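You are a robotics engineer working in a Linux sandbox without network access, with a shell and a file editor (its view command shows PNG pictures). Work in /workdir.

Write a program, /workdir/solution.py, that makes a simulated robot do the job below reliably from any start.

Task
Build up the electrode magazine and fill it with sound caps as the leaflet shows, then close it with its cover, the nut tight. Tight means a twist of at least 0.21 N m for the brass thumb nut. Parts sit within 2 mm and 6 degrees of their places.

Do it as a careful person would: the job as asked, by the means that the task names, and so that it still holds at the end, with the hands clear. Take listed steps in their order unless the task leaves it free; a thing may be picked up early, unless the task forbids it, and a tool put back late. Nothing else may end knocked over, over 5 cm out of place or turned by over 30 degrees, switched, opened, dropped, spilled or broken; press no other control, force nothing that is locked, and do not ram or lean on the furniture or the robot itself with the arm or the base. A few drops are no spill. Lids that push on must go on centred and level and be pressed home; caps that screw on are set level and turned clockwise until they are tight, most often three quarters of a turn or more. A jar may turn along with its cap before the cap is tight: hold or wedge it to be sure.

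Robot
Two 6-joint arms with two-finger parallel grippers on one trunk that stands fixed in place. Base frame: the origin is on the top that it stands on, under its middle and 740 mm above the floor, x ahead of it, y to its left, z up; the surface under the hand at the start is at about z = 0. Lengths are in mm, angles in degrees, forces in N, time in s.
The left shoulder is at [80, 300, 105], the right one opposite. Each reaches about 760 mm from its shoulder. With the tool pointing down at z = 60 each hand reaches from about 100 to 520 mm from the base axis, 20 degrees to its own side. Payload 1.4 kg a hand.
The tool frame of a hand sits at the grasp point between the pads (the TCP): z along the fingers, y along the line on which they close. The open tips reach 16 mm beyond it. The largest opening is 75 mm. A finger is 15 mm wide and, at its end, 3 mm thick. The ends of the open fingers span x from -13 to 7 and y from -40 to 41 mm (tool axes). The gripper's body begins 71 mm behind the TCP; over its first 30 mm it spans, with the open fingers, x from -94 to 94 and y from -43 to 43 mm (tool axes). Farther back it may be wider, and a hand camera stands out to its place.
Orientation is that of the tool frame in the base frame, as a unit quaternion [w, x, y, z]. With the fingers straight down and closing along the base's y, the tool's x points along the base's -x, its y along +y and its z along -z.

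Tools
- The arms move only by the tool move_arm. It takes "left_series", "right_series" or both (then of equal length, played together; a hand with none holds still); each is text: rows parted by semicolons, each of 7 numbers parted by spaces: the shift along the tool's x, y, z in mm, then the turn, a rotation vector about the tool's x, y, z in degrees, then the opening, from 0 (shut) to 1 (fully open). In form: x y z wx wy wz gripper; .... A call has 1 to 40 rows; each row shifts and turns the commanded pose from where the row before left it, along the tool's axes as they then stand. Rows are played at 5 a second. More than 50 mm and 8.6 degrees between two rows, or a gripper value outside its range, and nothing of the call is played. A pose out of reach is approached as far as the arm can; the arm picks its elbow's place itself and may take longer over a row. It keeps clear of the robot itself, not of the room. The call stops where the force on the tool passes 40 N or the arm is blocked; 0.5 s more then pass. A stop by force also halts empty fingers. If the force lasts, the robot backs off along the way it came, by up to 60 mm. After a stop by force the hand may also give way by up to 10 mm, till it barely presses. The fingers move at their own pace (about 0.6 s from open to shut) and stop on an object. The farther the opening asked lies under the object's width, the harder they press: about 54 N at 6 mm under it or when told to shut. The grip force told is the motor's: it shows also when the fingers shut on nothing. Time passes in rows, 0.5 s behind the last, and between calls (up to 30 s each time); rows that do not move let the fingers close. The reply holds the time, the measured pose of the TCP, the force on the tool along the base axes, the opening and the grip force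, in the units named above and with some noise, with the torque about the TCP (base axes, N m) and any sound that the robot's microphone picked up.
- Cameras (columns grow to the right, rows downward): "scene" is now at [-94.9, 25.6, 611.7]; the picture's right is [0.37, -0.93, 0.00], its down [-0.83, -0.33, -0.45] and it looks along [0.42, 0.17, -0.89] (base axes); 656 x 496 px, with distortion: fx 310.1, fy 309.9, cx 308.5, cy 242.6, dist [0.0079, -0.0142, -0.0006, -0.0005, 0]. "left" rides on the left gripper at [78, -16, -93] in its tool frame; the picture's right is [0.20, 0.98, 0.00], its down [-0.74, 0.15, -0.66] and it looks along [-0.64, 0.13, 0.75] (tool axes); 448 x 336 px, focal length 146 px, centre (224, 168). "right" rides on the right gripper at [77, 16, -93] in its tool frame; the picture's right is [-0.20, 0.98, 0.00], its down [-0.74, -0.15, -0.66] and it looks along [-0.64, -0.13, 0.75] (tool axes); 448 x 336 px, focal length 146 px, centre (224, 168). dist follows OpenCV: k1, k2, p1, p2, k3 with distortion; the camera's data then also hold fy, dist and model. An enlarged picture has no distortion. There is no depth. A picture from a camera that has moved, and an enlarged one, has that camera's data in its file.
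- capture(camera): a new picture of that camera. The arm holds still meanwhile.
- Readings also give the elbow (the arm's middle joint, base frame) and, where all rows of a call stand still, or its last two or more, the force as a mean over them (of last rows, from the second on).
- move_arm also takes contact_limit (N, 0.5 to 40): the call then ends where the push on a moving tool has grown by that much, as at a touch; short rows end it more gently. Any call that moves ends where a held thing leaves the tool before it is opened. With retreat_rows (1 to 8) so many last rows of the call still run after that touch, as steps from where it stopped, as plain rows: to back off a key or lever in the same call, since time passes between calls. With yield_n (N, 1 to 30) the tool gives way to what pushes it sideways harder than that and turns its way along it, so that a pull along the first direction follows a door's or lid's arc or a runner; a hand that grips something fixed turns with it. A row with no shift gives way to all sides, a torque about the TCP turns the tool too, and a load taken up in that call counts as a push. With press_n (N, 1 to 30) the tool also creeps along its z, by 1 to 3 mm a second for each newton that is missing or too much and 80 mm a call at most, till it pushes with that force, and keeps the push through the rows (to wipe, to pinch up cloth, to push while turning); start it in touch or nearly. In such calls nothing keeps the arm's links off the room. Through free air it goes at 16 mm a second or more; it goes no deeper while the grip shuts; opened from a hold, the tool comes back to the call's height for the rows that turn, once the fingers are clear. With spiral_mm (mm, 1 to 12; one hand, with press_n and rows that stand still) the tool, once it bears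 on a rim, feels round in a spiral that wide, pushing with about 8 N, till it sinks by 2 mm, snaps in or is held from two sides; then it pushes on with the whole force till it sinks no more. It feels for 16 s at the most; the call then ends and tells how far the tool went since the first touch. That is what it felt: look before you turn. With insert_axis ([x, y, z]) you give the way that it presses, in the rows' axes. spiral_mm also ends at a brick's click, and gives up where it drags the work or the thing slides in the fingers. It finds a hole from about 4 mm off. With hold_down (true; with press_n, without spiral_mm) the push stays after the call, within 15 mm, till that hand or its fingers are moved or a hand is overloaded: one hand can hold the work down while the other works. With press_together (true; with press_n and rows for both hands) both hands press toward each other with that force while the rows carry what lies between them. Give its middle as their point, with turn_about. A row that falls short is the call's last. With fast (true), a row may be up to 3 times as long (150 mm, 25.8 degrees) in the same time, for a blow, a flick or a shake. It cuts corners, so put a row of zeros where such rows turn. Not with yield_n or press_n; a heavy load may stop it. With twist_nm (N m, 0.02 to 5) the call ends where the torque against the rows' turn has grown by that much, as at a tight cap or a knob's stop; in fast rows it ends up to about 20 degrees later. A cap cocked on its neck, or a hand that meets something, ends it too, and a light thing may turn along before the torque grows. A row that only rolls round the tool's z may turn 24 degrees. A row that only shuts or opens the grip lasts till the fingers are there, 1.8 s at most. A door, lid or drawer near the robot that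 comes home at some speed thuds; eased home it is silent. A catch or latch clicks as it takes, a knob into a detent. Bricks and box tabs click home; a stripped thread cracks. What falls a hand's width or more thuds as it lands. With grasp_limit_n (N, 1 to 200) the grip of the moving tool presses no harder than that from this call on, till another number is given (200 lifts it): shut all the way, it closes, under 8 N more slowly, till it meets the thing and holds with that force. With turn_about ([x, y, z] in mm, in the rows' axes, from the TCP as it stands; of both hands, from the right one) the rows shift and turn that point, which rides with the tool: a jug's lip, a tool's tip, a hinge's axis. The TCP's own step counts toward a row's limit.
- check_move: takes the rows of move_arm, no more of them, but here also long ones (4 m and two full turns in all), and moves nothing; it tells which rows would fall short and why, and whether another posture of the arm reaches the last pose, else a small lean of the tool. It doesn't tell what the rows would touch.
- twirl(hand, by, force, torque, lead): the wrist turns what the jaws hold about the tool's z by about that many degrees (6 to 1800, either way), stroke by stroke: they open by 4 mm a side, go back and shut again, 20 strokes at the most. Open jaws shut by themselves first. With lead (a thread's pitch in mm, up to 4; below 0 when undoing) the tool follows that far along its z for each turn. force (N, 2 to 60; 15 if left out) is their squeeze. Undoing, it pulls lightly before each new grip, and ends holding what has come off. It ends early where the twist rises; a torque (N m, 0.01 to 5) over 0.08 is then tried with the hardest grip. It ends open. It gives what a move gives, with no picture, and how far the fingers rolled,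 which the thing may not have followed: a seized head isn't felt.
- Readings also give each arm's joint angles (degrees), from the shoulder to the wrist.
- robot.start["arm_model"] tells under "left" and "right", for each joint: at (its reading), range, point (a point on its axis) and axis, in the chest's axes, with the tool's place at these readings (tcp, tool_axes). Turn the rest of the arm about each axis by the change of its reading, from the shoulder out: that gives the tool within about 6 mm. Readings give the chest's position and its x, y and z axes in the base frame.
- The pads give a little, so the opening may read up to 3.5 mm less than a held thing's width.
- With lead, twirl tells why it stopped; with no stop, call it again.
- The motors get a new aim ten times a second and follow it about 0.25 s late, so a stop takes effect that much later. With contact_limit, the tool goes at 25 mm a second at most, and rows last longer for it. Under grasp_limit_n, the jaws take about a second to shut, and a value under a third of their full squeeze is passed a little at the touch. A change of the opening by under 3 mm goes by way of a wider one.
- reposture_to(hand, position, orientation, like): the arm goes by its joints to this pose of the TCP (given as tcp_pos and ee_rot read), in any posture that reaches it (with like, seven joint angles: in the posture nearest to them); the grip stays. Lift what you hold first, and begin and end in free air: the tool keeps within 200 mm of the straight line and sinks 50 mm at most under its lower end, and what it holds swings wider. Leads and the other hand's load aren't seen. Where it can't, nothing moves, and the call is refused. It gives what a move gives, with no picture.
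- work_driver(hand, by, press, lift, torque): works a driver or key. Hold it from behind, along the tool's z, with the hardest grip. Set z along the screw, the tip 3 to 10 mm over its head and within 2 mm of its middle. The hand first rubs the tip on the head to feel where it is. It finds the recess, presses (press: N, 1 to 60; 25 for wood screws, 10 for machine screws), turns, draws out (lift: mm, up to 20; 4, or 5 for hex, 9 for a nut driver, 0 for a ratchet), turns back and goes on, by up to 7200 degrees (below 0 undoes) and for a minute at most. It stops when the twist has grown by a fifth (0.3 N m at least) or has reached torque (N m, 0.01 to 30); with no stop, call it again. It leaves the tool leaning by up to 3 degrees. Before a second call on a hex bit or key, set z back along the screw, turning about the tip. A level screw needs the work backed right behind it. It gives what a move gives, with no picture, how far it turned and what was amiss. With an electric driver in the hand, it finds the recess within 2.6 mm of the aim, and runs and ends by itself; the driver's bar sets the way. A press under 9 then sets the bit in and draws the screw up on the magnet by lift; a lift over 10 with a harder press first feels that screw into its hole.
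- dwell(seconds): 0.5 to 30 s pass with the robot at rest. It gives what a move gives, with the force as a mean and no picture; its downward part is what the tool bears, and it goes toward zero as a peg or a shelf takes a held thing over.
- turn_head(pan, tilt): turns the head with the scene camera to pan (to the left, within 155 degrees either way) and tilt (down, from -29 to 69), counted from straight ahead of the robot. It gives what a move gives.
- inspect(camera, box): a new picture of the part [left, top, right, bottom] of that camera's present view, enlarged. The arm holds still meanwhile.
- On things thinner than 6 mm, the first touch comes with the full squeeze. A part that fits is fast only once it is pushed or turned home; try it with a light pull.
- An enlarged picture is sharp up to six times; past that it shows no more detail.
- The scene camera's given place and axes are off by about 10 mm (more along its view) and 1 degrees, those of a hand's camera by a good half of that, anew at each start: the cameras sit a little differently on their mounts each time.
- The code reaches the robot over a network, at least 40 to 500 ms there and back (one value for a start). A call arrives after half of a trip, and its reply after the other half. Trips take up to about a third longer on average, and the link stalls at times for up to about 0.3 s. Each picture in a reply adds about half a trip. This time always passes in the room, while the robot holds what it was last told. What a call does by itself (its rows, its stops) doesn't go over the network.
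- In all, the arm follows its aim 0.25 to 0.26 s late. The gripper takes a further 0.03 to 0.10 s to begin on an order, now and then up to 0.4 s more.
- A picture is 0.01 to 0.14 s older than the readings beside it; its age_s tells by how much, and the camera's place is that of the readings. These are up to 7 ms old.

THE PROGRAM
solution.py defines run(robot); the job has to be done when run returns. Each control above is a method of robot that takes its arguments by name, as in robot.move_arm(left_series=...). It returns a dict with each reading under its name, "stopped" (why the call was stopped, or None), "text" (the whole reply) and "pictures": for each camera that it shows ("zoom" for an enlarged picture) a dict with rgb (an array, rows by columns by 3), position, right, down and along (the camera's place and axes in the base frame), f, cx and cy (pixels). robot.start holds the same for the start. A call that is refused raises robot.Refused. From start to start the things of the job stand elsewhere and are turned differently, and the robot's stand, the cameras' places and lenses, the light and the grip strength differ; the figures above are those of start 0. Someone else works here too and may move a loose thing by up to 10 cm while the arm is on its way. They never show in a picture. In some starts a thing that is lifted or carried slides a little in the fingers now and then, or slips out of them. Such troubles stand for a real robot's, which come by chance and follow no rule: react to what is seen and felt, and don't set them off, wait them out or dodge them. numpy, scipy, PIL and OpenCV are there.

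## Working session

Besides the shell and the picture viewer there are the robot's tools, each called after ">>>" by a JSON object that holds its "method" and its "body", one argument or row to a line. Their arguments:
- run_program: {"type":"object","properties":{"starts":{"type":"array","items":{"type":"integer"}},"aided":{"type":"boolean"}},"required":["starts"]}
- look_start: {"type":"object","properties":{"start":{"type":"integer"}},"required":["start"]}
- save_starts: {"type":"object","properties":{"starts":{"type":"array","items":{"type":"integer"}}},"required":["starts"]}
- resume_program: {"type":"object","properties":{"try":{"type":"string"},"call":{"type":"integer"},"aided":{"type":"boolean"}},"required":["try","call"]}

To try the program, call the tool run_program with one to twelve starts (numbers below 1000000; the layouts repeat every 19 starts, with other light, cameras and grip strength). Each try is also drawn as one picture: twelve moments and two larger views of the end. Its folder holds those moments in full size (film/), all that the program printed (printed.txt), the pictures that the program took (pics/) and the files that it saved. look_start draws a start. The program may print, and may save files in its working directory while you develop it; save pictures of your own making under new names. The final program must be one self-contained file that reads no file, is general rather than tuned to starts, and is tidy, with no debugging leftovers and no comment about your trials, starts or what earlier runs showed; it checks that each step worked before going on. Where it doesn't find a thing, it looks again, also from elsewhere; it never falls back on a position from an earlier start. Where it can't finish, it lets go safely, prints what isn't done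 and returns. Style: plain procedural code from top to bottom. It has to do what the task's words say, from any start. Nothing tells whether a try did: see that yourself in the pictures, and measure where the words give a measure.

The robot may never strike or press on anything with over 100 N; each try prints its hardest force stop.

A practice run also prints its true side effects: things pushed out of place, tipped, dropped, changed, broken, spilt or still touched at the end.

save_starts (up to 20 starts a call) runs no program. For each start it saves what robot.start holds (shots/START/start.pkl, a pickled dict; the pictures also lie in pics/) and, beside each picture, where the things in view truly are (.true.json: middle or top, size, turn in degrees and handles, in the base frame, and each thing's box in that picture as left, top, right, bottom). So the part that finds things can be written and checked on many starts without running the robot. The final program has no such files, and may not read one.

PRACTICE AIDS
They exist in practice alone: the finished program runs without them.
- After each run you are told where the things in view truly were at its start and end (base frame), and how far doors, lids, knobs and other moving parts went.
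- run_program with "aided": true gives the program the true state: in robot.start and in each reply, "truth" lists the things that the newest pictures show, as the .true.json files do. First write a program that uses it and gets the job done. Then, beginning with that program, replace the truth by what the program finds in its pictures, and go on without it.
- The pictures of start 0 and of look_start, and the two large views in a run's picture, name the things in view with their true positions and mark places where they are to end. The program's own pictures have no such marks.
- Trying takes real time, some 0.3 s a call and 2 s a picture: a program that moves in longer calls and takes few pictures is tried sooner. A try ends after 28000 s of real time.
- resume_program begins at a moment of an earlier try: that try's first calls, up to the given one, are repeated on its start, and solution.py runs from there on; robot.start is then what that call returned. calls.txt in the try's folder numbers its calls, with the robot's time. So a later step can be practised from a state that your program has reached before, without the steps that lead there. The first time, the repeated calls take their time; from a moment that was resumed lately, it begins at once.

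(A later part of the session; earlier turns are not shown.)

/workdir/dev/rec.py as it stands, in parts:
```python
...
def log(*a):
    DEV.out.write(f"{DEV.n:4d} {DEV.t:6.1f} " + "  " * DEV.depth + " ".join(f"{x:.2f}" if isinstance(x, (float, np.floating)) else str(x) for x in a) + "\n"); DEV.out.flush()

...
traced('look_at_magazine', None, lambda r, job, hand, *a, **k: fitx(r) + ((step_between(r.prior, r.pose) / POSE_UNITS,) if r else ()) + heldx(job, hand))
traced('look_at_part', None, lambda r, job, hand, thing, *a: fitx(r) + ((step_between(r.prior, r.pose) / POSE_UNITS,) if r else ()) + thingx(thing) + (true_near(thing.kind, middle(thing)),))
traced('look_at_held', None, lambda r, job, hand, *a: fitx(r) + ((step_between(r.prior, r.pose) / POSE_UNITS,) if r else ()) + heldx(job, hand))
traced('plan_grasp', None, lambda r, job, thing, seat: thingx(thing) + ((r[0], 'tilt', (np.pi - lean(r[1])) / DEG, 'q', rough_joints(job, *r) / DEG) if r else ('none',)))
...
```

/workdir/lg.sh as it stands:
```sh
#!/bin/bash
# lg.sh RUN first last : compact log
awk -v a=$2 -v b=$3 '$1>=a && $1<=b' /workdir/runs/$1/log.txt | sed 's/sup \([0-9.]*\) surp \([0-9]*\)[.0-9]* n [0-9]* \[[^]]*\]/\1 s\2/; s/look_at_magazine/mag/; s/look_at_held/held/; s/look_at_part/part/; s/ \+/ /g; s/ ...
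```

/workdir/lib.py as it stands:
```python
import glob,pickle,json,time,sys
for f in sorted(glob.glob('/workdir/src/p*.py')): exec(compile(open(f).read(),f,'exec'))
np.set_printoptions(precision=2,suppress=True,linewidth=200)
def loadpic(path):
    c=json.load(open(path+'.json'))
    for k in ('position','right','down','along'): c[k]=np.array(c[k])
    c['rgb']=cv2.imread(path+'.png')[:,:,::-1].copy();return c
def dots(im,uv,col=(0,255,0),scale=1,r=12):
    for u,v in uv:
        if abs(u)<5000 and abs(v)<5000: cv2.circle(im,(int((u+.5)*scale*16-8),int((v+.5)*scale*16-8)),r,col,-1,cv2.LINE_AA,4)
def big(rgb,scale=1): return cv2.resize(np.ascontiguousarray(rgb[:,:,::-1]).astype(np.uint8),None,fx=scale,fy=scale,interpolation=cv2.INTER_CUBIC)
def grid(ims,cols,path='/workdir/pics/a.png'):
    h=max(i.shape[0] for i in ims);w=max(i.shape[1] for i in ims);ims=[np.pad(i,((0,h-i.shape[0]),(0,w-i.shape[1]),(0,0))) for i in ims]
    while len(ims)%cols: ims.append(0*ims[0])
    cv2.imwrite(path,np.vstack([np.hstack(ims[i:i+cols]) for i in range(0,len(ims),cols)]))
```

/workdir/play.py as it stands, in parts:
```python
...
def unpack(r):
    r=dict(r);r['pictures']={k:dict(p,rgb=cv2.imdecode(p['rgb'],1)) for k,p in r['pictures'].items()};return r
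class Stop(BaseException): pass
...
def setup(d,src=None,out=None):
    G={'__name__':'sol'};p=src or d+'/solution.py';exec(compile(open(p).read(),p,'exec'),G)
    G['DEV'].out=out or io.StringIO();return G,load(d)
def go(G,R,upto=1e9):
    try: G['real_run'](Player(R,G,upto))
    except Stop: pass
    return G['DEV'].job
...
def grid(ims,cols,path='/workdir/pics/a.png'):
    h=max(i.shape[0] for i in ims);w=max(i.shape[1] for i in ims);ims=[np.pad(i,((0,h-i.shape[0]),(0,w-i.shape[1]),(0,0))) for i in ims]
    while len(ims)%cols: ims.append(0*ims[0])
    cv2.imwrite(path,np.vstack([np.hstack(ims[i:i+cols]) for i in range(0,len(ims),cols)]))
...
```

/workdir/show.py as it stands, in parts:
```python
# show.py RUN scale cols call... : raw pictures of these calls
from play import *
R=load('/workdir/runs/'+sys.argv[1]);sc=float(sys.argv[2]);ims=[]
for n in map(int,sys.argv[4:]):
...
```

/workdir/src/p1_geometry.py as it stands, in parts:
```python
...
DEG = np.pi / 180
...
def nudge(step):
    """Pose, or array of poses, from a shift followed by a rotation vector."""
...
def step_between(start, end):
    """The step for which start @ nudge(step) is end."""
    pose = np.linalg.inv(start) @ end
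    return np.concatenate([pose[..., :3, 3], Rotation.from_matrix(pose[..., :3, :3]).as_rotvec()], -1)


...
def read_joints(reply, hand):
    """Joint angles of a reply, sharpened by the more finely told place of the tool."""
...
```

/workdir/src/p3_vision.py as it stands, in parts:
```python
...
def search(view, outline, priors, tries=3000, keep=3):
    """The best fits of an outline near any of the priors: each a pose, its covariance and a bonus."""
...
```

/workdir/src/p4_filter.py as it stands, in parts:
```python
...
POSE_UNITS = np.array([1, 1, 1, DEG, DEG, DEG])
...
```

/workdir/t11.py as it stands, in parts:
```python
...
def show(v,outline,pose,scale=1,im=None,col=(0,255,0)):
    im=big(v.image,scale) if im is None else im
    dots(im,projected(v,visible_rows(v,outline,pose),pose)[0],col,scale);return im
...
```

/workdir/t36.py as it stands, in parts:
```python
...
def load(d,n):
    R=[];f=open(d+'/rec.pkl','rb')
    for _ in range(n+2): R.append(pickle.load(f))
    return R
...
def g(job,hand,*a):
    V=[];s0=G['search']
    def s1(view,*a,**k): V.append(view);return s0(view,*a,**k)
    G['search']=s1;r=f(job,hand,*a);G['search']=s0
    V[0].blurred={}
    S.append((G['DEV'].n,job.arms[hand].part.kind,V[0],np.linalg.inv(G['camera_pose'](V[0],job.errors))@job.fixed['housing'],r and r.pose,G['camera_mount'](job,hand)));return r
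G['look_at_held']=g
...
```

```bash
cd /workdir; ./lg.sh 025_start18 6168 6176 260; ./lg.sh 025_start18 6230 6237 400;  echo; ./lg.sh 025_start2 6019 6054 300; echo; ./lg.sh 025_start3 15200 15208 200; ./lg.sh 025_start3 15290 15333 300; echo;  ./lg.sh 025_start16 12075 12120 300
```

```text
6168 7709.7 held -> 0.39 s0 rel [50.7 30. 26.6] lean 1.68 open 14.60 true [314, 151, 37] tilt 2
6168 7709.7 put_in -> True
6168 7709.7 let_go left
6170 7713.8 move_tool -> True [12 25 45] miss [-0.9 4.1 2.2]
6170 7713.8 let_go -> True
6170 7713.8 seat_part -> True
6170 7713.8 plan_grasp -> silver [342.6 15.4 11. ] lean 0.00 left tilt 10.00 q [-56.6 32.6 87.2 58.7 -6.9 75.9]
6170 7713.8 pick left
6173 7717.6 part -> none silver [342.6 15.4 11. ] lean 0.00 true [343, 14, 12] tilt 0
6173 7717.6 pick -> lost
6175 7728.1 survey
6231 7776.3 survey -> True housing [371. 139.6 -0. ] cover [620 236 8] 1.00; nut [476 33 9] 0.76; silver [91 60 11] 0.71; burnt [179 -34 15] 0.56; burnt [281 0 15] 0.55; silver [383 -96 11] 0.50; silver [ 314 -127 11] 0.47; silver [342 17 11] 0.43
6231 7776.3 plan_grasp -> silver [341.8 16.6 11. ] lean 0.00 left tilt 8.00 q [-48.8 29.2 89.4 57.6 10.8 83.9]
6231 7776.3 pick left
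6235 7788.1 part -> none silver [341.8 16.6 11. ] lean 0.00 true [343, 14, 12] tilt 0
6235 7788.1 pick -> lost
6237 7798.6 survey

6021 7331.3 part -> 0.41 s3 silver [ 377.7 -641.1 10.9] lean 0.01 true [385, -629, 12] tilt 0
6022 7333.6 move_tool -> True [30 16] miss [ 1.9 -1.4 5.9]
6023 7333.6 part -> none silver [ 377.7 -641.1 10.9] lean 0.01 true [385, -629, 12] tilt 0
6024 7335.6 move_tool -> True [45] miss [ 1.8 -1.6 6.1]
6024 7335.6 pick -> lost
6025 7341.6 survey
6048 7352.9 survey -> True housing [ 313.4 -248.5 -0. ] cover [272 176 8] 1.00; nut [ 393 -103 9] 0.76; silver [ 375 -637 11] 0.71; burnt [ 343 -410 15] 0.53; burnt [ 294 -505 15] 0.53
6048 7352.9 plan_grasp -> silver [ 375.4 -636.6 11. ] lean 0.00 right tilt 16.00 q [-45. 39.3 73.9 51.2 1.2 4.5]
6048 7352.9 pick right
6051 7364.0 part -> 0.43 s2 silver [ 377.2 -641.1 10.9] lean 0.00 true [385, -629, 12] tilt 0
6052 7366.3 move_tool -> True [30 16] miss [-3.5 -4.9 6.1]
6053 7366.3 part -> none silver [ 377.2 -641.1 10.9] lean 0.00 true [385, -629, 12] tilt 0
6054 7368.2 move_tool -> True [45] miss [-1.3 -3.2 5.6]
6054 7368.2 pick -> lost
6054 7368.2 END 8947.82

15200 19685.6 mag -> 0.62 s5 rel [48.9 33.6 26.7] lean 5.77 open 14.40 true [217, -222, 37] tilt 5
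15201 19685.6 held -> 0.40 s9 rel [48.9 30. 25.3] lean 4.74 open 14.40 true [217, -222, 37] tilt 5
15201 19685.6 put_in -> True
15201 19685.6 let_go right
15203 19689.8 move_tool -> True [12 25 45] miss [ 1.8 -2.3 6.6]
15203 19689.8 let_go -> True
15203 19689.8 seat_part -> True
15203 19689.8 plan_grasp -> silver [ 417. -184. 8.] lean 90.34 right tilt 25.00 q [ 20.2 16.6 110.6 33.3 14.1 33.5]
15203 19689.8 pick right
15206 19694.9 part -> 0.43 s1 silver [ 419.8 -186. 11. ] lean 0.00 true [418, -188, 12] tilt 0
15206 19694.9 pick -> moved
15206 19694.9 plan_grasp -> silver [ 419.8 -186. 11. ] lean 0.00 right tilt 16.00 q [ 16.9 21.8 101.6 41.9 -0.4 -0.4]
15206 19694.9 pick right
15290 19795.4 move_tool -> True [8 0] miss [ 1. 0.2 12.1]
15291 19795.4 part -> 0.57 s0 silver [ 468.1 -510.2 10.9] lean 0.01 true [463, -513, 12] tilt 0
15292 19797.2 move_tool -> True [0] miss [-0.2 -2.6 12.2]
15293 19797.2 part -> 0.59 s0 silver [ 468. -510.7 10.9] lean 0.01 true [463, -513, 12] tilt 0
15294 19799.0 move_tool -> True [0] miss [ 1.4 -0.4 12. ]
15295 19799.0 part -> 0.58 s0 silver [ 468.6 -510.4 10.8] lean 0.02 true [463, -513, 12] tilt 0
15296 19800.6 pick -> lost
15297 19807.1 survey
15321 19824.8 survey -> True housing [ 265.7 -187.8 -0. ] cover [335 271 8] 1.00; nut [ 475 -236 9] 0.77; silver [ 465 -508 11] 0.71; burnt [ 303 -365 15] 0.58; burnt [ 257 -462 15] 0.55; silver [ 307 -523 15] 0.52
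15321 19824.8 plan_grasp -> silver [ 306.8 -522.5 15. ] lean 0.00 right tilt 16.00 q [-40.8 12.7 112. 44.1 11.7 40.1]
15321 19824.8 pick right
15324 19832.4 part -> 0.36 s0 silver [ 309.1 -527.3 15. ] lean 0.00 true [305, -526, 16] tilt 0
15325 19834.8 move_tool -> True [30 16] miss [ 1. -3.5 11.2]
15326 19834.8 part -> 0.47 s0 silver [ 308.3 -526.3 15. ] lean 0.00 true [305, -526, 16] tilt 0
15327 19836.8 move_tool -> True [8 0] miss [ 1.4 -3.7 12.6]
15328 19836.8 part -> 0.53 s0 silver [ 308.8 -526.4 14.9] lean 0.01 true [305, -526, 16] tilt 0
15329 19838.7 move_tool -> True [0] miss [ 1.8 -3.5 12.4]
15330 19838.7 part -> 0.57 s0 silver [ 308.9 -526.2 14.9] lean 0.01 true [305, -526, 16] tilt 0
15331 19840.5 move_tool -> True [0] miss [ 2.1 -2.6 12.1]
15332 19840.5 part -> 0.54 s0 silver [ 309. -526.5 14.9] lean 0.01 true [305, -526, 16] tilt 0
15333 19842.1 pick -> lost
15333 19842.1 END 23917.76

12075 13944.5 move_tool -> True [12 25 45] miss [ 1.2 -0.1 4.3]
12075 13944.5 let_go -> True
12075 13944.5 seat_part -> True
12075 13944.5 plan_grasp -> silver [ 419.1 -281.5 11. ] lean 0.00 right tilt 16.00 q [ 3.6 15. 109.7 40.8 10.9 49.9]
12075 13944.5 pick right
12078 13947.9 part -> 0.40 s1 silver [ 424.2 -285. 11. ] lean 0.00 true [419, -281, 12] tilt 0
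12079 13950.1 move_tool -> True [30 16] miss [-0.2 -1.5 6.4]
12080 13950.1 part -> none silver [ 424.2 -285. 11. ] lean 0.00 true [419, -281, 12] tilt 0
12081 13951.8 move_tool -> True [45] miss [-0.5 0.6 7.8]
12081 13951.8 pick -> lost
12082 13959.0 survey
12108 13975.9 survey -> True housing [ 394.6 -160.6 -0. ] cover [238 125 8] 1.00; nut [408 5 9] 0.75; silver [ 717 -182 11] 0.68; silver [ 671 -208 11] 0.68; silver [ 295 -347 11] 0.63; silver [ 419 -280 11] 0.52; burnt [ 563 -352 15] 0.51; burnt [ 530 -250 15] 0.50
12108 13975.9 plan_grasp -> silver [ 418.7 -280.4 11. ] lean 0.00 right tilt 58.00 q [-19.6 15.8 122. 26.6 -58.3 -49.9]
12108 13975.9 pick right
12111 13984.6 part -> 0.57 s2 silver [ 424.9 -286.6 11. ] lean 0.01 true [419, -281, 12] tilt 0
12112 13986.9 move_tool -> True [30 16] miss [-0.3 -1.1 7.2]
12113 13986.9 part -> 0.52 s10 silver [ 424.6 -285.2 10.7] lean 0.01 true [419, -281, 12] tilt 0
12114 13988.7 move_tool -> True [8 0] miss [ 0.1 -2.3 7.1]
12115 13988.7 part -> 0.52 s3 silver [ 424.5 -283.2 10.6] lean 0.02 true [419, -281, 12] tilt 0
12116 13990.2 move_tool -> True [0] miss [ 3.6 -3.2 8.7]
12117 13990.2 part -> 0.52 s0 silver [ 424.1 -282.7 10.6] lean 0.03 true [419, -281, 12] tilt 0
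12118 13991.8 move_tool -> True [0] miss [ 1.5 -1.3 6.9]
12119 13991.8 part -> 0.57 s1 silver [ 424. -282.9 10.5] lean 0.04 true [419, -281, 12] tilt 0
12120 13993.4 pick -> lost
12120 13993.4 END 17517.95
```

```bash
cd /workdir; ./lg.sh 025_start0 2975 2990 260; echo; ./lg.sh 025_start3 8495 8520 300; echo; ./lg.sh 025_start13 7825 7840 200;  echo;  ./lg.sh 025_start16 5296 5317 260; echo; ./lg.sh 025_start16 11930 11957 200
```

```text
2975 3479.3 move_tool -> True [8 0] miss [ 0.5 1.1 -2.3]
2976 3479.3 part -> 0.67 s0 copper [462.9 304.6 11. ] lean 0.00 true [454, 316, 11] tilt 0
2977 3481.0 move_tool -> True [0] miss [-0.9 -0.1 -3.7]
2978 3481.0 part -> 0.66 s0 copper [463. 304. 11.] lean 0.00 true [454, 316, 11] tilt 0
2979 3482.7 move_tool -> True [0] miss [-0.7 0.7 -3.2]
2980 3482.7 part -> 0.66 s0 copper [463.2 304.5 11.1] lean 0.00 true [454, 316, 11] tilt 0
2982 3486.2 move_tool -> True [12 45] miss [-2.9 0.3 -6.1]
2983 3486.2 held -> 0.76 s6 rel [ 70.4 -232.2 45.3] lean 0.83 open 14.60 true [452, 316, 53] tilt 0
2983 3486.2 pick -> held
2983 3486.2 seat_part left
2983 3486.2 set_down left
2986 3490.5 move_tool -> True [20. 8. -0.5] miss [-4.4 -1.2 3.2]
2986 3490.5 let_go left
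2987 3491.5 STOPPED move_arm stopped in row 1 (left hand): the force on the tool passed its limit at 40 N (the readings are from after the stop); the commanded pose is now the measured one [-1.2, 0.5, 2.1] [0.7, 0.5, 0.2]
2989 3494.3 move_tool -> True [12 25 45] miss [-0.6 2.2 0.2]
2989 3494.3 let_go -> True
2989 3494.3 set_down -> True
2989 3494.3 seat_part -> True
2989 3494.3 plan_grasp -> copper [288. 280. 11.] lean 0.00 left tilt 24.00 q [ 3.3 -12.6 139.8 39.9 18.5 44.7]
2989 3494.3 pick left

8497 10944.0 aim -> 8.78
8498 10944.0 mag -> 0.68 s6 rel [18.2 31.9 55.2] lean 20.42 open 14.40 true [244, -219, 65] tilt 24
8504 10953.3 aim -> 14.06
8505 10953.3 mag -> 0.71 s6 rel [12.4 19.1 74.3] lean 37.22 open 14.40 true [248, -204, 83] tilt 41
8510 10960.7 MOVE_ARM ['right hand out of reach, approached as far as the arm can: row 1 (row 1: joint 4 at its end (1 is at the shoulder); short by 6.0 mm and 1.0 degrees)', "right joints allow a turn about the tool's z of: [10, -200]"] [[-0.1, -4.6, -1.6], [0.12, 0.05, 0.01]]
8510 10960.7 aim -> 17.40
8511 10960.7 held -> 0.70 s0 rel [ 16.3 31.3 104.9] lean 51.67 open 14.40 true [243, -216, 112] tilt 56
8511 10960.7 line_up -> True
8515 10969.2 lower -> 15.34
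8516 10969.2 mag -> none rel [24.1 54.3 40.9] lean 69.77 open 14.40 true [237, -235, 48] tilt 72
8517 10969.2 held -> 0.64 s0 rel [24.2 54.3 40.9] lean 69.50 open 14.40 true [237, -235, 48] tilt 72
8518 10971.9 STOPPED move_arm stopped in row 7 (right hand): the force on the tool passed its limit at 40 N (the readings are from after the stop); the commanded pose is now the measured one [-0.7, 0.3, -0.2] [-0.9, -0.3, 3.4]
8518 10971.9 move_tool -> False [10. 17. 24.] miss [-30.9 0.8 -23.9]
8518 10971.9 line_up right

7825 9593.5 part -> 0.69 s0 copper [235.1 -62.7 10.9] lean 0.00 true [232, -70, 11] tilt 0
7826 9595.2 move_tool -> True [0] miss [-2.1 -3.7 -2.9]
7827 9595.2 part -> 0.68 s1 copper [235.6 -62.2 11. ] lean 0.00 true [232, -70, 11] tilt 0
7828 9597.0 move_tool -> True [0] miss [-3.1 -4.8 -4.6]
7829 9597.0 part -> 0.71 s0 copper [235.1 -62.6 11. ] lean 0.00 true [232, -70, 11] tilt 0
7831 9600.6 move_tool -> True [12 45] miss [-3.5 -7. -6.6]
7832 9600.6 held -> 0.84 s3 rel [ 82.1 -169.1 45.4] lean 0.92 open 14.60 true [232, -73, 54] tilt 0
7832 9600.6 pick -> held
7832 9600.6 seat_part right
7832 9600.6 set_down right
7835 9606.6 move_tool -> True [20. 8. -0.5] miss [ -2.5 -10.1 1.7]
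7835 9606.6 let_go right
7836 9607.5 STOPPED move_arm stopped in row 1 (right hand): the force on the tool passed its limit at 40 N (the readings are from after the stop); the commanded pose is now the measured one [0.5, -0.1
7838 9610.5 move_tool -> True [12 25 45] miss [-1. 0.2 3.6]
7838 9610.5 let_go -> True
7838 9610.5 set_down -> True
7838 9610.5 seat_part -> True
7838 9610.5 plan_grasp -> copper [168. -80. 11.] lean 0.00 right tilt 8.00 q [ 65.9 -1.5 128. 43.4 1.4 4.9]
7838 9610.5 pick right

5296 6400.8 mag -> 0.66 s1 rel [ -8.9 -57.7 36.1] lean 1.31 open 14.50 true [358, -112, 47] tilt 3
5296 6400.8 aim -> 0.65
5297 6400.8 held -> 0.56 s0 rel [ -8.1 -57.9 36.3] lean 0.82 open 14.50 true [358, -112, 47] tilt 3
5297 6400.8 line_up -> True
5300 6405.2 lower -> 1.51
5301 6405.2 mag -> 0.59 s4 rel [ -6.7 -58.5 27.4] lean 0.85 open 14.50 true [357, -113, 38] tilt 1
5302 6405.2 held -> 0.45 s0 rel [ -7.1 -58.4 27.8] lean 0.53 open 14.50 true [357, -113, 38] tilt 1
5302 6405.2 put_in -> True
5302 6405.2 let_go right
5304 6408.8 move_tool -> True [12 25 45] miss [-3.6 -2.9 -2.1]
5304 6408.8 let_go -> True
5304 6408.8 seat_part -> True
5304 6408.8 plan_grasp -> copper [ 695.9 -452. 11. ] lean 0.00 right tilt 42.00 q [-14.1 60.3 44.5 29.1 -1.4 -0.2]
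5304 6408.8 pick right
5307 6413.2 part -> 0.67 s9 copper [ 701.1 -453.2 11. ] lean 0.00 true [699, -452, 11] tilt 0
5308 6415.4 move_tool -> True [30 16] miss [-1.7 2.9 0.2]
5309 6415.4 part -> 0.66 s2 copper [ 702.1 -454. 11.1] lean 0.00 true [699, -452, 11] tilt 0
5310 6417.2 move_tool -> True [8 0] miss [-10. -4.9 -2.6]
5311 6417.2 part -> 0.62 s1 copper [ 702. -456.2 11.1] lean 0.00 true [699, -452, 11] tilt 0
5312 6418.8 move_tool -> True [0] miss [-6.3 0.9 2.4]
5313 6418.8 part -> 0.68 s2 copper [ 702.5 -454.4 11. ] lean 0.00 true [699, -452, 11] tilt 0
5314 6420.1 STOPPED move_arm stopped in row 3 (right hand): the force on the tool passed its limit at 40 N (the readings are from after the stop); the commanded pose is now the measured one [0, -0.6, 0] [-0.2, -0.1, -0.1]
5314 6420.1 move_tool -> False [0] miss [-9.2 -0.6 -2.4]
5316 6422.8 move_tool -> True [45] miss [-1. -0.5 -2.2]
5316 6422.8 pick -> lost
5317 6430.4 survey

11930 13781.5 move_tool -> True [8 0] miss [ 1.2 -1.1 -1. ]
11931 13781.5 part -> 0.70 s0 copper [ 193.3 -107.8 11.1] lean 0.01 true [188, -111, 11] tilt 0
11933 13785.0 move_tool -> True [12 45] miss [ 1. -1.1 0.8]
11934 13785.0 held -> 0.81 s1 rel [ 107.4 -177.6 48.7] lean 0.71 open 14.50 true [190, -113, 57] tilt 0
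11934 13785.0 pick -> held
11934 13785.0 seat_part right
11934 13785.0 set_down right
11937 13788.9 move_tool -> True [20. 8. -0.5] miss [-0.7 -3.2 1.7]
11937 13788.9 let_go right
11939 13792.1 move_tool -> True [12 25 45] miss [ 2.2 -2.8 0.4]
11939 13792.1 let_go -> True
11939 13792.1 set_down -> True
11939 13792.1 seat_part -> True
11939 13792.1 plan_grasp -> copper [240. -56. 11.] lean 0.00 right tilt 8.00 q [ 55.7 10. 116. 41.8 -2.1 2.7]
11939 13792.1 pick right
11942 13794.9 part -> 0.76 s0 copper [241.9 -56.4 11. ] lean 0.00 true [235, -61, 11] tilt 0
11943 13796.9 move_tool -> True [30 16] miss [ 2.8 -1.1 0.1]
11944 13796.9 part -> 0.70 s1 copper [240.7 -57.5 10.9] lean 0.01 true [235, -61, 11] tilt 0
11945 13798.6 move_tool -> True [8 0] miss [ 1.7 -1.3 0.4]
11946 13798.6 part -> 0.70 s1 copper [239.3 -57.6 11. ] lean 0.01 true [235, -61, 11] tilt 0
11947 13800.2 move_tool -> True [0] miss [ 0.6 -3.7 -1.3]
11948 13800.2 part -> 0.61 s0 copper [239.5 -56.9 11.1] lean 0.01 true [235, -61, 11] tilt 0
11949 13801.8 move_tool -> True [0] miss [3.8 1.1 2.2]
11950 13801.8 part -> 0.70 s0 copper [239.2 -57.5 11.1] lean 0.01 true [235, -61, 11] tilt 0
11952 13805.1 move_tool -> True [12 45] miss [ 0.9 -2.3 -0.2]
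11953 13805.1 held -> 0.73 s0 rel [ 42.3 -179.9 43.5] lean 1.77 open 14.50 true [234, -66, 53] tilt 2
11953 13805.1 pick -> held
11953 13805.1 seat_part right
11953 13805.1 put_in right
11953 13805.1 line_up right
11956 13808.5 mag -> none rel [ 49. -31.6 54.1] lean 2.95 open 14.50 true [332, -173, 63] tilt 2
11956 13808.5 line_up -> False
11956 13808.5 put_in -> False
11956 13808.5 seat_part -> False
11956 13808.5 set_down right
```

```bash
cd /workdir; cat > t38.py <<'E'
import re,sys,numpy as np
np.set_printoptions(precision=1,suppress=True,linewidth=200)
for s in (0,2,3,5,11,13,16,18):
    rows=[];stops=[]
    for l in open(f'runs/025_start{s}/log.txt'):
        if 'STOPPED' in l or 'MOVE_ARM' in l: stops.append(int(l.split()[0]))
        m=re.search(r'^ *(\d+).*move_tool -> True \[30 16\] miss \[([^\]]*)\]',l)
        if m: rows.append([int(m[1])]+[float(x) for x in m[2].split()])
    r=np.array(rows);print(s,'stops',stops)
    print(' '.join(f"{int(c[0,0])}:{np.median(c[:,3]):.1f}/{np.median(np.hypot(c[:,1],c[:,2])):.1f}" for c in np.array_split(r,14)))
E
python t38.py; ./lg.sh 025_start3 8462 8498 200
```

```text
0 stops [2987]
58:-0.4/1.6 257:-1.9/1.1 428:-1.3/0.9 821:0.4/1.8 1025:-0.4/1.9 1625:-2.3/1.7 1828:-1.8/1.4 2025:-1.4/1.8 2222:-1.6/1.7 2419:-0.4/2.3 2614:-2.4/1.7 2821:-3.3/1.4 3023:-1.9/1.0 3194:-1.9/0.7
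2 stops []
54:-0.9/1.5 497:-1.5/1.2 857:-1.4/1.7 1217:-1.1/1.7 1594:-0.6/1.6 1962:-1.4/1.4 2316:-1.3/2.0 2678:-0.1/1.9 3026:-0.9/1.9 3386:-0.6/1.7 3766:-0.2/1.5 4116:0.8/1.2 4457:1.4/2.3 5236:2.8/2.4
3 stops [8510, 8518]
89:-0.8/1.6 1264:-1.1/1.1 2488:-1.4/1.5 3525:-1.8/1.5 4635:-2.2/1.6 5703:-1.4/2.4 6817:-1.7/4.0 7955:-1.2/2.5 9095:-1.1/1.5 10125:-0.4/1.8 11106:-0.5/2.0 12123:-0.8/1.4 13112:-1.3/1.5 14151:-1.1/1.6
5 stops []
93:-1.2/1.1 477:-1.5/1.0 770:-1.7/1.0 1075:-1.5/0.9 1374:-1.5/1.0 1671:-1.3/1.2 1978:-0.6/1.3 2260:-0.1/1.3 2542:-0.2/1.3 2824:-1.4/1.4 3114:-0.8/1.5 3404:-0.6/1.9 3708:-1.1/1.6 4014:-0.8/1.7
11 stops []
88:-0.1/1.2 260:-1.4/0.5 397:-1.1/0.8 658:-2.4/1.4 901:-1.1/1.3 1104:-0.6/1.0 1271:-1.9/0.7 1403:-2.1/2.5 1740:-2.0/2.2 1888:-1.8/2.4 2040:-1.8/3.0 2188:-1.7/2.2 2572:-1.8/1.4 2720:-2.2/1.6
13 stops [7836]
170:-1.7/1.0 1528:-2.8/1.0 3019:-4.3/2.1 4520:-4.6/1.1 6021:-3.3/1.2 7518:-1.3/1.3 8816:-1.1/1.1 10104:-1.3/1.0 11355:-1.1/1.2 12628:-1.5/1.3 13931:-1.5/2.0 15247:-2.0/2.3 16599:-2.9/2.6 18011:-2.2/1.8
16 stops [5314]
84:-1.5/1.5 969:-0.9/1.7 1793:-0.9/1.3 2584:-0.3/1.5 3387:0.8/2.5 4258:0.0/3.2 5431:-0.9/0.9 6222:-0.9/0.9 7021:-0.4/0.9 7830:-0.8/1.3 8643:-0.7/1.3 9466:-0.5/1.3 10315:-0.5/1.7 11176:-0.4/1.9
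18 stops []
86:-1.1/1.0 518:-1.4/0.8 922:-1.2/0.9 1336:-1.1/0.8 1744:-1.4/0.9 2144:-1.1/0.7 2548:-1.0/1.0 2954:-0.8/1.1 3418:-1.1/1.0 3836:-0.3/0.9 4242:1.1/1.3 4746:0.3/1.2 5180:0.6/1.7 5618:1.6/1.2
8462 10898.8 mag -> 0.79 s2 rel [22.9 48.8 55.9] lean 3.32 open 14.40 true [241, -238, 68] tilt 2
8463 10898.8 held -> 0.61 s0 rel [23.5 48.4 56.6] lean 1.41 open 14.40 true [241, -238, 68] tilt 2
8465 10901.1 mag -> 0.73 s0 rel [23.3 44.2 40.9] lean 4.34 open 14.40 true [240, -233, 52] tilt 5
8472 10911.8 aim -> 8.51
8473 10911.8 mag -> 0.69 s7 rel [22.1 47.2 52. ] lean 23.84 open 14.40 true [240, -233, 62] tilt 24
8479 10921.2 aim -> 4.98
8480 10921.2 mag -> 0.73 s6 rel [19.5 40.4 73.4] lean 40.00 open 14.40 true [241, -225, 82] tilt 41
8486 10930.5 aim -> 4.61
8487 10930.5 held -> 0.67 s1 rel [ 18.2 29.6 101.7] lean 54.22 open 14.40 true [241, -215, 109] tilt 57
8488 10930.5 mag -> 0.78 s11 rel [ 19. 31.4 102. ] lean 54.36 open 14.40 true [241, -215, 109] tilt 57
8489 10930.5 held -> 0.66 s0 rel [ 19. 31.5 101.9] lean 53.88 open 14.40 true [241, -215, 109] tilt 57
8491 10934.5 mag -> 0.73 s0 rel [17.4 42.8 43.8] lean 5.06 open 14.40 true [247, -232, 54] tilt 9
8497 10944.0 aim -> 8.78
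8498 10944.0 mag -> 0.68 s6 rel [18.2 31.9 55.2] lean 20.42 open 14.40 true [244, -219, 65] tilt 24
```

```bash
cd /workdir; cat > t39.py <<'E'
exec(open('/workdir/lib.py').read())
f=open('runs/025_start3/rec.pkl','rb')
for n in range(8474):
    r=pickle.load(f)
    if n>=8459:
        name,k,rep=r
        rows=k.get('right_series','').split(';')
        print(n,name,(read_joints(rep,'right')/DEG).round(2),rep['right_tcp_pos'],len(rows),rep['right_contact_force'],rep['right_torque'])
        if name=='move_arm':
            T=np.eye(4)
            for x in rows: T=T@nudge(np.array(x.split()[:6],float)*POSE_UNITS)
            print('     cmd',(step_between(np.eye(4),T)/POSE_UNITS).round(2))
E
time python t39.py
```

```text
Traceback (most recent call last):
  File "/workdir/t39.py", line 8, in <module>
    print(n,name,(read_joints(rep,'right')/DEG).round(2),rep['right_tcp_pos'],len(rows),rep['right_contact_force'],rep['right_torque'])
                  ~~~~~~~~~~~^^^^^^^^^^^^^
  File "/workdir/src/p1_geometry.py", line 139, in read_joints
    q = DEG * np.array(reply[hand + "_joint angles"])[[0, 1, 3, 4, 5, 6]] - [0, 0, 0, 0, np.pi / 2, 0]
                       ~~~~~^^^^^^^^^^^^^^^^^^^^^^^^
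KeyError: 'right_joint angles'

real	0m2.341s
user	0m0.800s
sys	0m0.376s
```

```bash
cd /workdir; sed -i "s/        rows=k.get/        if name=='check_move': continue\n        rows=k.get/" t39.py; python t39.py
```

```text
Traceback (most recent call last):
  File "/workdir/t39.py", line 9, in <module>
    print(n,name,(read_joints(rep,'right')/DEG).round(2),rep['right_tcp_pos'],len(rows),rep['right_contact_force'],rep['right_torque'])
                  ~~~~~~~~~~~^^^^^^^^^^^^^
  File "/workdir/src/p1_geometry.py", line 139, in read_joints
    q = DEG * np.array(reply[hand + "_joint angles"])[[0, 1, 3, 4, 5, 6]] - [0, 0, 0, 0, np.pi / 2, 0]
                       ~~~~~^^^^^^^^^^^^^^^^^^^^^^^^
KeyError: 'right_joint angles'
```

```bash
cd /workdir; sed -i "s/if name=='check_move': continue/if 'right_joint angles' not in rep: continue/" t39.py; python t39.py
```

```text
8461 move_arm [ 14.64 -14.8  126.86  62.16   6.96  42.81] [245.8, -241.6, 79.1] 22 [-1.0, 1.1, 2.5] [0.02, 0.16, 0.11]
     cmd [ 174.42 -132.39  -20.54   15.39   -0.47   89.79]
8464 move_arm [ 15.69 -17.53 132.41  56.06   6.81  43.49] [244.6, -237.4, 63.4] 5 [-0.5, 1.5, 3.0] [-0.05, 0.08, 0.01]
     cmd [ 5.77  4.23 15.75 -2.88 -1.59 -1.17]
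8466 move_arm [ 18.57 -17.62 132.42  55.64   8.22  44.59] [244.7, -230.8, 63.5] 2 [1.2, -0.4, -2.3] [0.02, 0.16, 0.08]
     cmd [ -4.6   13.13 -10.67  -1.82  -4.51  -0.94]
8467 move_arm [ 21.4  -17.89 132.4   56.69  11.8   45.8 ] [241.4, -232.3, 64.1] 5 [0.9, -2.3, -3.3] [0.12, -0.06, 0.09]
     cmd [  9.58 -11.08  -2.26   4.43  -0.15  -2.13]
8468 move_arm [ 24.18 -18.01 132.4   56.02  13.12  46.79] [242.5, -225.2, 64.7] 2 [1.9, -0.8, -2.3] [0.03, 0.16, 0.08]
     cmd [-5.18 15.24 -0.73 -2.28 -3.19 -0.9 ]
8469 move_arm [ 27.24 -18.09 132.4   57.39  17.77  48.41] [239.7, -229.3, 65.7] 5 [1.7, -3.2, -2.8] [0.11, -0.03, 0.13]
     cmd [  6.12 -13.08  -2.21   4.92  -1.2   -2.45]
8470 move_arm [ 30.25 -18.09 132.12  57.21  18.96  49.6 ] [239.6, -221.1, 67.3] 2 [-1.0, -2.4, -2.3] [-0.01, 0.17, 0.09]
     cmd [-3.63 15.59 -1.36 -2.25 -2.94 -0.45]
8471 move_arm [ 33.16 -18.19 132.14  57.02  24.03  50.99] [244.2, -223.3, 70.0] 5 [-1.3, -4.6, -3.5] [0.03, 0.11, 0.1]
     cmd [-3.47 -3.36 -1.88  2.79 -3.69 -1.79]
8472 move_arm [ 36.19 -18.01 131.94  59.66  30.42  53.2 ] [242.5, -233.2, 74.8] 5 [-1.8, -5.3, -3.9] [0.09, -0.02, 0.07]
     cmd [  0.41 -15.68  -2.75   5.4   -3.17  -2.76]
```

```bash
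cd /workdir; cat > dump.py <<'E'
"""dump.py RUN upto kinds : replay and keep the inputs of look_at_part / look_at_held for these kinds -> dumps/RUN.pkl"""
import os
os.environ['OMP_NUM_THREADS']='1';os.environ['OPENBLAS_NUM_THREADS']='1'
from play import *
import play,pickle,copy
cv2.setNumThreads(1)
run,upto,kinds=sys.argv[1],int(sys.argv[2]),sys.argv[3].split(',')
first=int(sys.argv[4]) if len(sys.argv)>4 else 0
class Lazy:
    def __init__(s,d): s.f=open(d+'/rec.pkl','rb');s.i=-1;s.r=None
    def __len__(s): return 10**9
    def __getitem__(s,i):
        while s.i<i:
            try: s.r=pickle.load(s.f)
            except Exception: raise Stop()
            s.i+=1
        return s.r
play.load=Lazy
G,R=play.setup('/workdir/runs/'+run);S=[];last={}
sn=G['look']
def look(job,hand,*a,**k):
    v=sn(job,hand,*a,**k)
    last.update(view=v,rgb=R.r[2]['pictures']['zoom'],errors=job.errors.copy(),doubt=job.doubt.copy(),fixed=dict(job.fixed),cam=G['camera_pose'](v,job.errors),mount=G['camera_mount'](job,hand));return v
G['look']=look
def wrap(name):
    f=G[name]
    def g(job,hand,*a,**k):
        arm=job.arms[hand];thing=a[0] if name=='look_at_part' else arm.part
        before=(thing.pose if name=='look_at_part' else arm.seen).copy()
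        r=f(job,hand,*a,**k)
        if thing.kind in kinds and G['DEV'].n>=first:
            v=last['view']
            S.append(dict(n=G['DEV'].n,name=name,kind=thing.kind,hand=hand,before=before,args=a[1:] if name=='look_at_part' else a,fit=r and r.pose,support=r and r.support,opening=arm.opening,truth=G['DEV'].fresh,
                 head=job.head,top_colour=job.top_colour,floor=job.floor[G['cells'](G['middle'](thing))],q=v.q,torques=v.torques,play=v.play,clear=np.packbits(v.clear),**{k:x for k,x in last.items() if k!='view'}))
        return r
    G[name]=g
wrap('look_at_part');wrap('look_at_held')
try: go(G,R,upto)
except Exception as e: print('EXC',repr(e))
os.makedirs('dumps',exist_ok=True);pickle.dump(S,open(f'dumps/{run}.pkl','wb'));print(len(S))
E
nohup python dump.py 025_start2 6054 silver,copper 4400 > d2.log 2>&1 &
nohup python dump.py 025_start18 6423 silver,copper 4400 > d18.log 2>&1 &
cat lib.py; cat show.py; python show.py 025_start18 1 3 6173 6235 6301; cp pics/a.png pics/b.png;  python show.py 025_start2 1 3 6021 6023 6053 5868 5870 5872
```

```text
import glob,pickle,json,time,sys
for f in sorted(glob.glob('/workdir/src/p*.py')): exec(compile(open(f).read(),f,'exec'))
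np.set_printoptions(precision=2,suppress=True,linewidth=200)
def loadpic(path):
    c=json.load(open(path+'.json'))
    for k in ('position','right','down','along'): c[k]=np.array(c[k])
    c['rgb']=cv2.imread(path+'.png')[:,:,::-1].copy();return c
def dots(im,uv,col=(0,255,0),scale=1,r=12):
    for u,v in uv:
        if abs(u)<5000 and abs(v)<5000: cv2.circle(im,(int((u+.5)*scale*16-8),int((v+.5)*scale*16-8)),r,col,-1,cv2.LINE_AA,4)
def big(rgb,scale=1): return cv2.resize(np.ascontiguousarray(rgb[:,:,::-1]).astype(np.uint8),None,fx=scale,fy=scale,interpolation=cv2.INTER_CUBIC)
def grid(ims,cols,path='/workdir/pics/a.png'):
    h=max(i.shape[0] for i in ims);w=max(i.shape[1] for i in ims);ims=[np.pad(i,((0,h-i.shape[0]),(0,w-i.shape[1]),(0,0))) for i in ims]
    while len(ims)%cols: ims.append(0*ims[0])
    cv2.imwrite(path,np.vstack([np.hstack(ims[i:i+cols]) for i in range(0,len(ims),cols)]))
# show.py RUN scale cols call... : raw pictures of these calls
from play import *
R=load('/workdir/runs/'+sys.argv[1]);sc=float(sys.argv[2]);ims=[]
for n in map(int,sys.argv[4:]):
    im=cv2.resize(unpack(R[n][2])['pictures']['zoom']['rgb'][:,:,::-1].copy(),None,fx=sc,fy=sc,interpolation=cv2.INTER_CUBIC);cv2.putText(im,str(n),(4,16),0,.5,(0,255,255),1,cv2.LINE_AA);ims.append(im)
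grid(ims,int(sys.argv[3]))Traceback (most recent call last):
  File "/workdir/show.py", line 5, in <module>
    im=cv2.resize(unpack(R[n][2])['pictures']['zoom']['rgb'][:,:,::-1].copy(),None,fx=sc,fy=sc,interpolation=cv2.INTER_CUBIC);cv2.putText(im,str(n),(4,16),0,.5,(0,255,255),1,cv2.LINE_AA);ims.append(im)
                  ~~~~~~~~~~~~~~~~~~~~~~~~~~~^^^^^^^^
KeyError: 'zoom'
Traceback (most recent call last):
  File "/workdir/show.py", line 5, in <module>
    im=cv2.resize(unpack(R[n][2])['pictures']['zoom']['rgb'][:,:,::-1].copy(),None,fx=sc,fy=sc,interpolation=cv2.INTER_CUBIC);cv2.putText(im,str(n),(4,16),0,.5,(0,255,255),1,cv2.LINE_AA);ims.append(im)
                  ~~~~~~~~~~~~~~~~~~~~~~~~~~~^^^^^^^^
KeyError: 'zoom'
```

```bash
cd /workdir; ./lg.sh 025_start2 5780 5990 150 | grep -n "held\|silver\|put_in" | head -60
```

```text
2:5788 7067.8 held -> 0.54 s0 rel [ 43.8 -32.4 40.6] lean 5.00 open 13.40 true [269, -208, 52] tilt 4
6:5793 7072.5 held -> 0.47 s2 rel [ 49.4 -30.4 27.3] lean 1.48 open 13.20 true [266, -209, 38] tilt 1
7:5793 7072.5 put_in -> True
12:5795 7076.4 plan_grasp -> silver [ 197. -132.1 11. ] lean 0.00 right tilt 31.00 q [ 64.2 -14.2 140.7 43.6 29. 73.5]
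14:5798 7079.9 part -> 0.58 s2 silver [ 198.8 -130.8 11.1] lean 0.00 true [198, -126, 12] tilt 0
16:5800 7082.0 part -> 0.55 s0 silver [ 198.7 -131.3 11.1] lean 0.01 true [198, -126, 12] tilt 0
18:5802 7084.0 part -> 0.66 s1 silver [ 198.5 -132.8 11.2] lean 0.01 true [198, -127, 12] tilt 0
20:5804 7085.7 part -> 0.62 s0 silver [ 198.5 -132.7 11.3] lean 0.02 true [198, -127, 12] tilt 0
22:5806 7087.6 part -> 0.66 s0 silver [ 198.6 -132.9 11.3] lean 0.03 true [198, -127, 12] tilt 0
24:5809 7091.1 held -> 0.67 s0 rel [ 117.2 -110. 43.7] lean 2.49 open 14.60 true [197, -131, 54] tilt 1
25:5809 7091.1 pick -> held
34:5814 7098.9 plan_grasp -> silver [ 447.1 -215.1 11. ] lean 0.00 right tilt 31.00 q [ 19. 18.5 108.4 31.1 21.8 45.2]
36:5817 7102.2 part -> 0.51 s1 silver [ 448. -217.1 11. ] lean 0.00 true [449, -206, 12] tilt 0
38:5819 7104.5 part -> 0.56 s0 silver [ 447.7 -216.5 11. ] lean 0.00 true [449, -206, 12] tilt 0
40:5821 7106.5 part -> 0.59 s0 silver [ 447.3 -216.1 11. ] lean 0.01 true [449, -206, 12] tilt 0
42:5823 7108.2 part -> 0.60 s1 silver [ 447.5 -217.6 11.1] lean 0.01 true [449, -206, 12] tilt 0
44:5825 7110.0 part -> 0.59 s0 silver [ 447.8 -216.5 11.1] lean 0.01 true [449, -206, 12] tilt 0
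46:5828 7113.6 held -> 0.81 s1 rel [-134.4 -29.5 44.9] lean 1.68 open 14.60 true [449, -210, 56] tilt 1
47:5828 7113.6 pick -> held
49:5828 7113.6 put_in right
52:5832 7116.5 held -> 0.84 s0 rel [-55.8 22.7 60.6] lean 1.97 open 14.60 true [370, -261, 72] tilt 1
55:5839 7124.9 held -> 0.85 s0 rel [-58.9 18.6 47.3] lean 3.28 open 14.60 true [373, -258, 57] tilt 1
59:5844 7130.1 held -> 0.63 s0 rel [-55.2 19.1 31.7] lean 0.36 open 14.60 true [370, -258, 42] tilt 2
63:5849 7134.0 held -> 0.87 s0 rel [-53.2 20.6 52.3] lean 1.11 open 14.60 true [368, -259, 63] tilt 2
68:5857 7142.0 held -> 0.77 s0 rel [-58.5 18.4 45. ] lean 3.26 open 14.60 true [373, -257, 55] tilt 1
72:5862 7147.4 held -> 0.43 s2 rel [-57.3 18.1 28. ] lean 3.26 open 14.60 true [370, -257, 39] tilt 3
73:5862 7147.4 put_in -> True
78:5864 7151.1 plan_grasp -> silver [288. -56. 11.] lean 0.00 right tilt 31.00 q [ 54. 5.7 124. 28.4 21.4 45.5]
80:5867 7154.7 part -> 0.54 s1 silver [285.9 -55.6 11.1] lean 0.00 true [283, -49, 12] tilt 0
82:5869 7156.8 part -> 0.58 s0 silver [285.3 -56.5 11.1] lean 0.00 true [283, -49, 12] tilt 0
84:5871 7158.6 part -> 0.74 s0 silver [284.8 -56.3 11.2] lean 0.00 true [283, -49, 12] tilt 0
86:5873 7160.3 part -> 0.74 s0 silver [284.6 -56.6 11.3] lean 0.00 true [283, -49, 12] tilt 0
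88:5875 7162.1 part -> 0.74 s1 silver [285.1 -56.3 11.4] lean 0.00 true [283, -49, 12] tilt 0
90:5878 7165.7 held -> 0.87 s1 rel [ 29.2 -190.3 47.7] lean 3.63 open 14.60 true [286, -51, 58] tilt 1
91:5878 7165.7 pick -> held
100:5883 7173.3 plan_grasp -> silver [216. -32. 11.] lean 0.00 right tilt 31.00 q [ 52.8 0.7 129.1 28.7 -22.8 -39.5]
102:5886 7178.0 part -> 0.70 s1 silver [213.8 -29. 11. ] lean 0.01 true [212, -24, 12] tilt 0
104:5888 7180.3 part -> 0.67 s0 silver [212.5 -29. 11.1] lean 0.01 true [212, -24, 12] tilt 0
106:5890 7182.3 part -> 0.73 s0 silver [212.4 -28.8 11.1] lean 0.02 true [212, -24, 12] tilt 0
108:5893 7185.9 held -> 0.80 s0 rel [ 105.6 -218.1 46.6] lean 2.31 open 14.30 true [209, -24, 57] tilt 0
109:5893 7185.9 pick -> held
111:5893 7185.9 put_in right
114:5897 7190.8 held -> 0.85 s0 rel [-57.7 -11.4 59.1] lean 1.89 open 14.30 true [373, -228, 69] tilt 1
121:5926 7227.0 held -> 0.83 s0 rel [-60. -13.3 49.6] lean 4.13 open 14.30 true [374, -226, 60] tilt 1
125:5931 7232.3 held -> 0.64 s0 rel [-57.7 -11.9 33.4] lean 1.13 open 14.30 true [372, -227, 44] tilt 2
129:5936 7236.3 held -> 0.84 s0 rel [-54.1 -12.2 54.9] lean 0.65 open 14.30 true [369, -227, 65] tilt 3
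134:5948 7250.0 held -> 0.63 s0 rel [-58.1 -14.4 44.6] lean 2.60 open 14.30 true [373, -225, 55] tilt 1
138:5953 7255.1 held -> 0.72 s0 rel [-55.8 -13.7 31.5] lean 0.16 open 14.30 true [371, -225, 42] tilt 3
142:5958 7259.0 held -> 0.84 s0 rel [-54.8 -11.1 55. ] lean 0.79 open 14.30 true [370, -228, 65] tilt 3
147:5970 7272.4 held -> 0.74 s0 rel [-58.4 -14.5 42.4] lean 2.70 open 14.30 true [373, -225, 53] tilt 1
151:5975 7277.8 held -> 0.45 s1 rel [-57.4 -13.9 28.5] lean 2.08 open 14.30 true [371, -225, 39] tilt 3
152:5975 7277.8 put_in -> True
157:5977 7281.7 plan_grasp -> silver [ 451.1 -581.4 11. ] lean 0.01 right tilt 31.00 q [-37.4 33. 87.1 33.7 -15.3 -25.3]
159:5980 7285.0 part -> 0.54 s1 silver [ 454.2 -585.2 11. ] lean 0.00 true [460, -573, 12] tilt 0
161:5982 7287.3 part -> 0.56 s1 silver [ 453.9 -585.2 10.9] lean 0.01 true [460, -573, 12] tilt 0
163:5984 7289.3 part -> 0.63 s0 silver [ 453.5 -585.2 10.9] lean 0.01 true [460, -573, 12] tilt 0
165:5986 7291.0 part -> 0.61 s0 silver [ 453.6 -585.1 10.9] lean 0.01 true [460, -573, 12] tilt 0
167:5988 7292.8 part -> 0.65 s0 silver [ 453.4 -584.9 10.8] lean 0.01 true [460, -573, 12] tilt 0
```

```bash
cd /workdir; cat > show.py <<'E'
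# show.py scale cols RUN:call,call ... : raw pictures of these calls
from play import *
sc=float(sys.argv[1]);ims=[]
for a in sys.argv[3:]:
    run,calls=a.split(':');calls=list(map(int,calls.split(',')));f=open('/workdir/runs/'+run+'/rec.pkl','rb')
    for n in range(max(calls)+1):
        r=pickle.load(f)
        if n in calls and 'zoom' in r[2]['pictures']:
            im=cv2.resize(unpack(r[2])['pictures']['zoom']['rgb'][:,:,::-1].copy(),None,fx=sc,fy=sc,interpolation=cv2.INTER_CUBIC);cv2.putText(im,f"{run[3:]} {n}",(4,16),0,.5,(0,255,255),1,cv2.LINE_AA);ims.append(im)
grid(ims,int(sys.argv[2]))
E
python show.py 1 3 025_start18:6173,6235 025_start2:6021,6023 025_start16:12078,12080
```

```text
(no output)
```

View /workdir/pics/a.png

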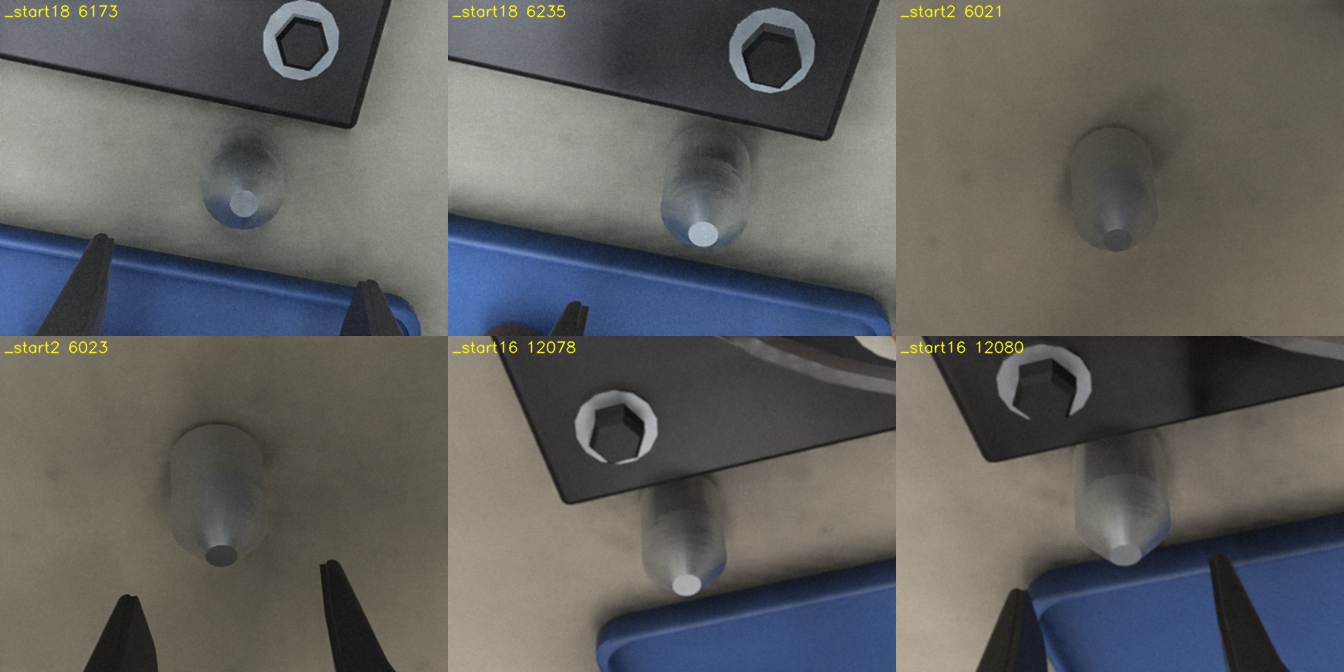

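```bash
cd /workdir; cat > t40.py <<'E'
import re,sys,glob,numpy as np,collections
np.set_printoptions(precision=1,suppress=True,linewidth=200)
HALF=dict(copper=11,red=11,silver=11.5,carrier=12.5,cover=8,nut=9)
for d in sorted(glob.glob(f'runs/{sys.argv[1]}_start*')):
    E=collections.defaultdict(list);kind=None;mag=False;inl=False
    for l in open(d+'/log.txt'):
        w=l.split()
        if 'plan_grasp' in l: kind=w[4]
        if 'line_up' in l: inl='->' not in l
        m=re.search(r'look_at_held -> sup.* rel \[([^\]]*)\].*true \[([^\]]*)\]',l)
        if m and inl:
            rel=np.array(m[1].split(),float);t=np.array(m[2].split(','),float)
            E[kind].append(rel[2]-t[2]+HALF[kind])
    print(d[-8:],' '.join(f"{k} n={len(v)} {np.median(v):.1f}+-{np.std(v):.1f}" for k,v in E.items()))
E
python t40.py 025; ls dumps; cat d2.log d18.log
```

```text
5_start0 carrier n=2 0.4+-0.2 red n=2 -0.5+-0.1 copper n=62 1.4+-0.8
_start11 carrier n=2 0.5+-0.0 red n=2 -0.3+-0.3 copper n=64 1.9+-1.2
_start13 carrier n=2 0.9+-0.4 red n=2 -0.5+-0.3 copper n=4 1.8+-0.4
_start16 carrier n=2 0.5+-0.3 red n=2 0.1+-0.1 copper n=24 1.8+-1.0
_start18 carrier n=2 1.1+-0.1 red n=2 -0.2+-0.1 copper n=20 0.6+-1.2
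5_start2 carrier n=2 0.7+-0.0 red n=2 -1.8+-0.1 copper n=44 1.6+-1.1 silver n=12 1.1+-0.5
5_start3 carrier n=2 0.4+-0.1 red n=2 -0.4+-0.2 copper n=56 1.6+-1.0 silver n=4 1.3+-0.3
5_start5 carrier n=2 0.8+-0.2 red n=2 -2.4+-0.2 copper n=30 1.5+-1.2ls: cannot access 'dumps': No such file or directory
```

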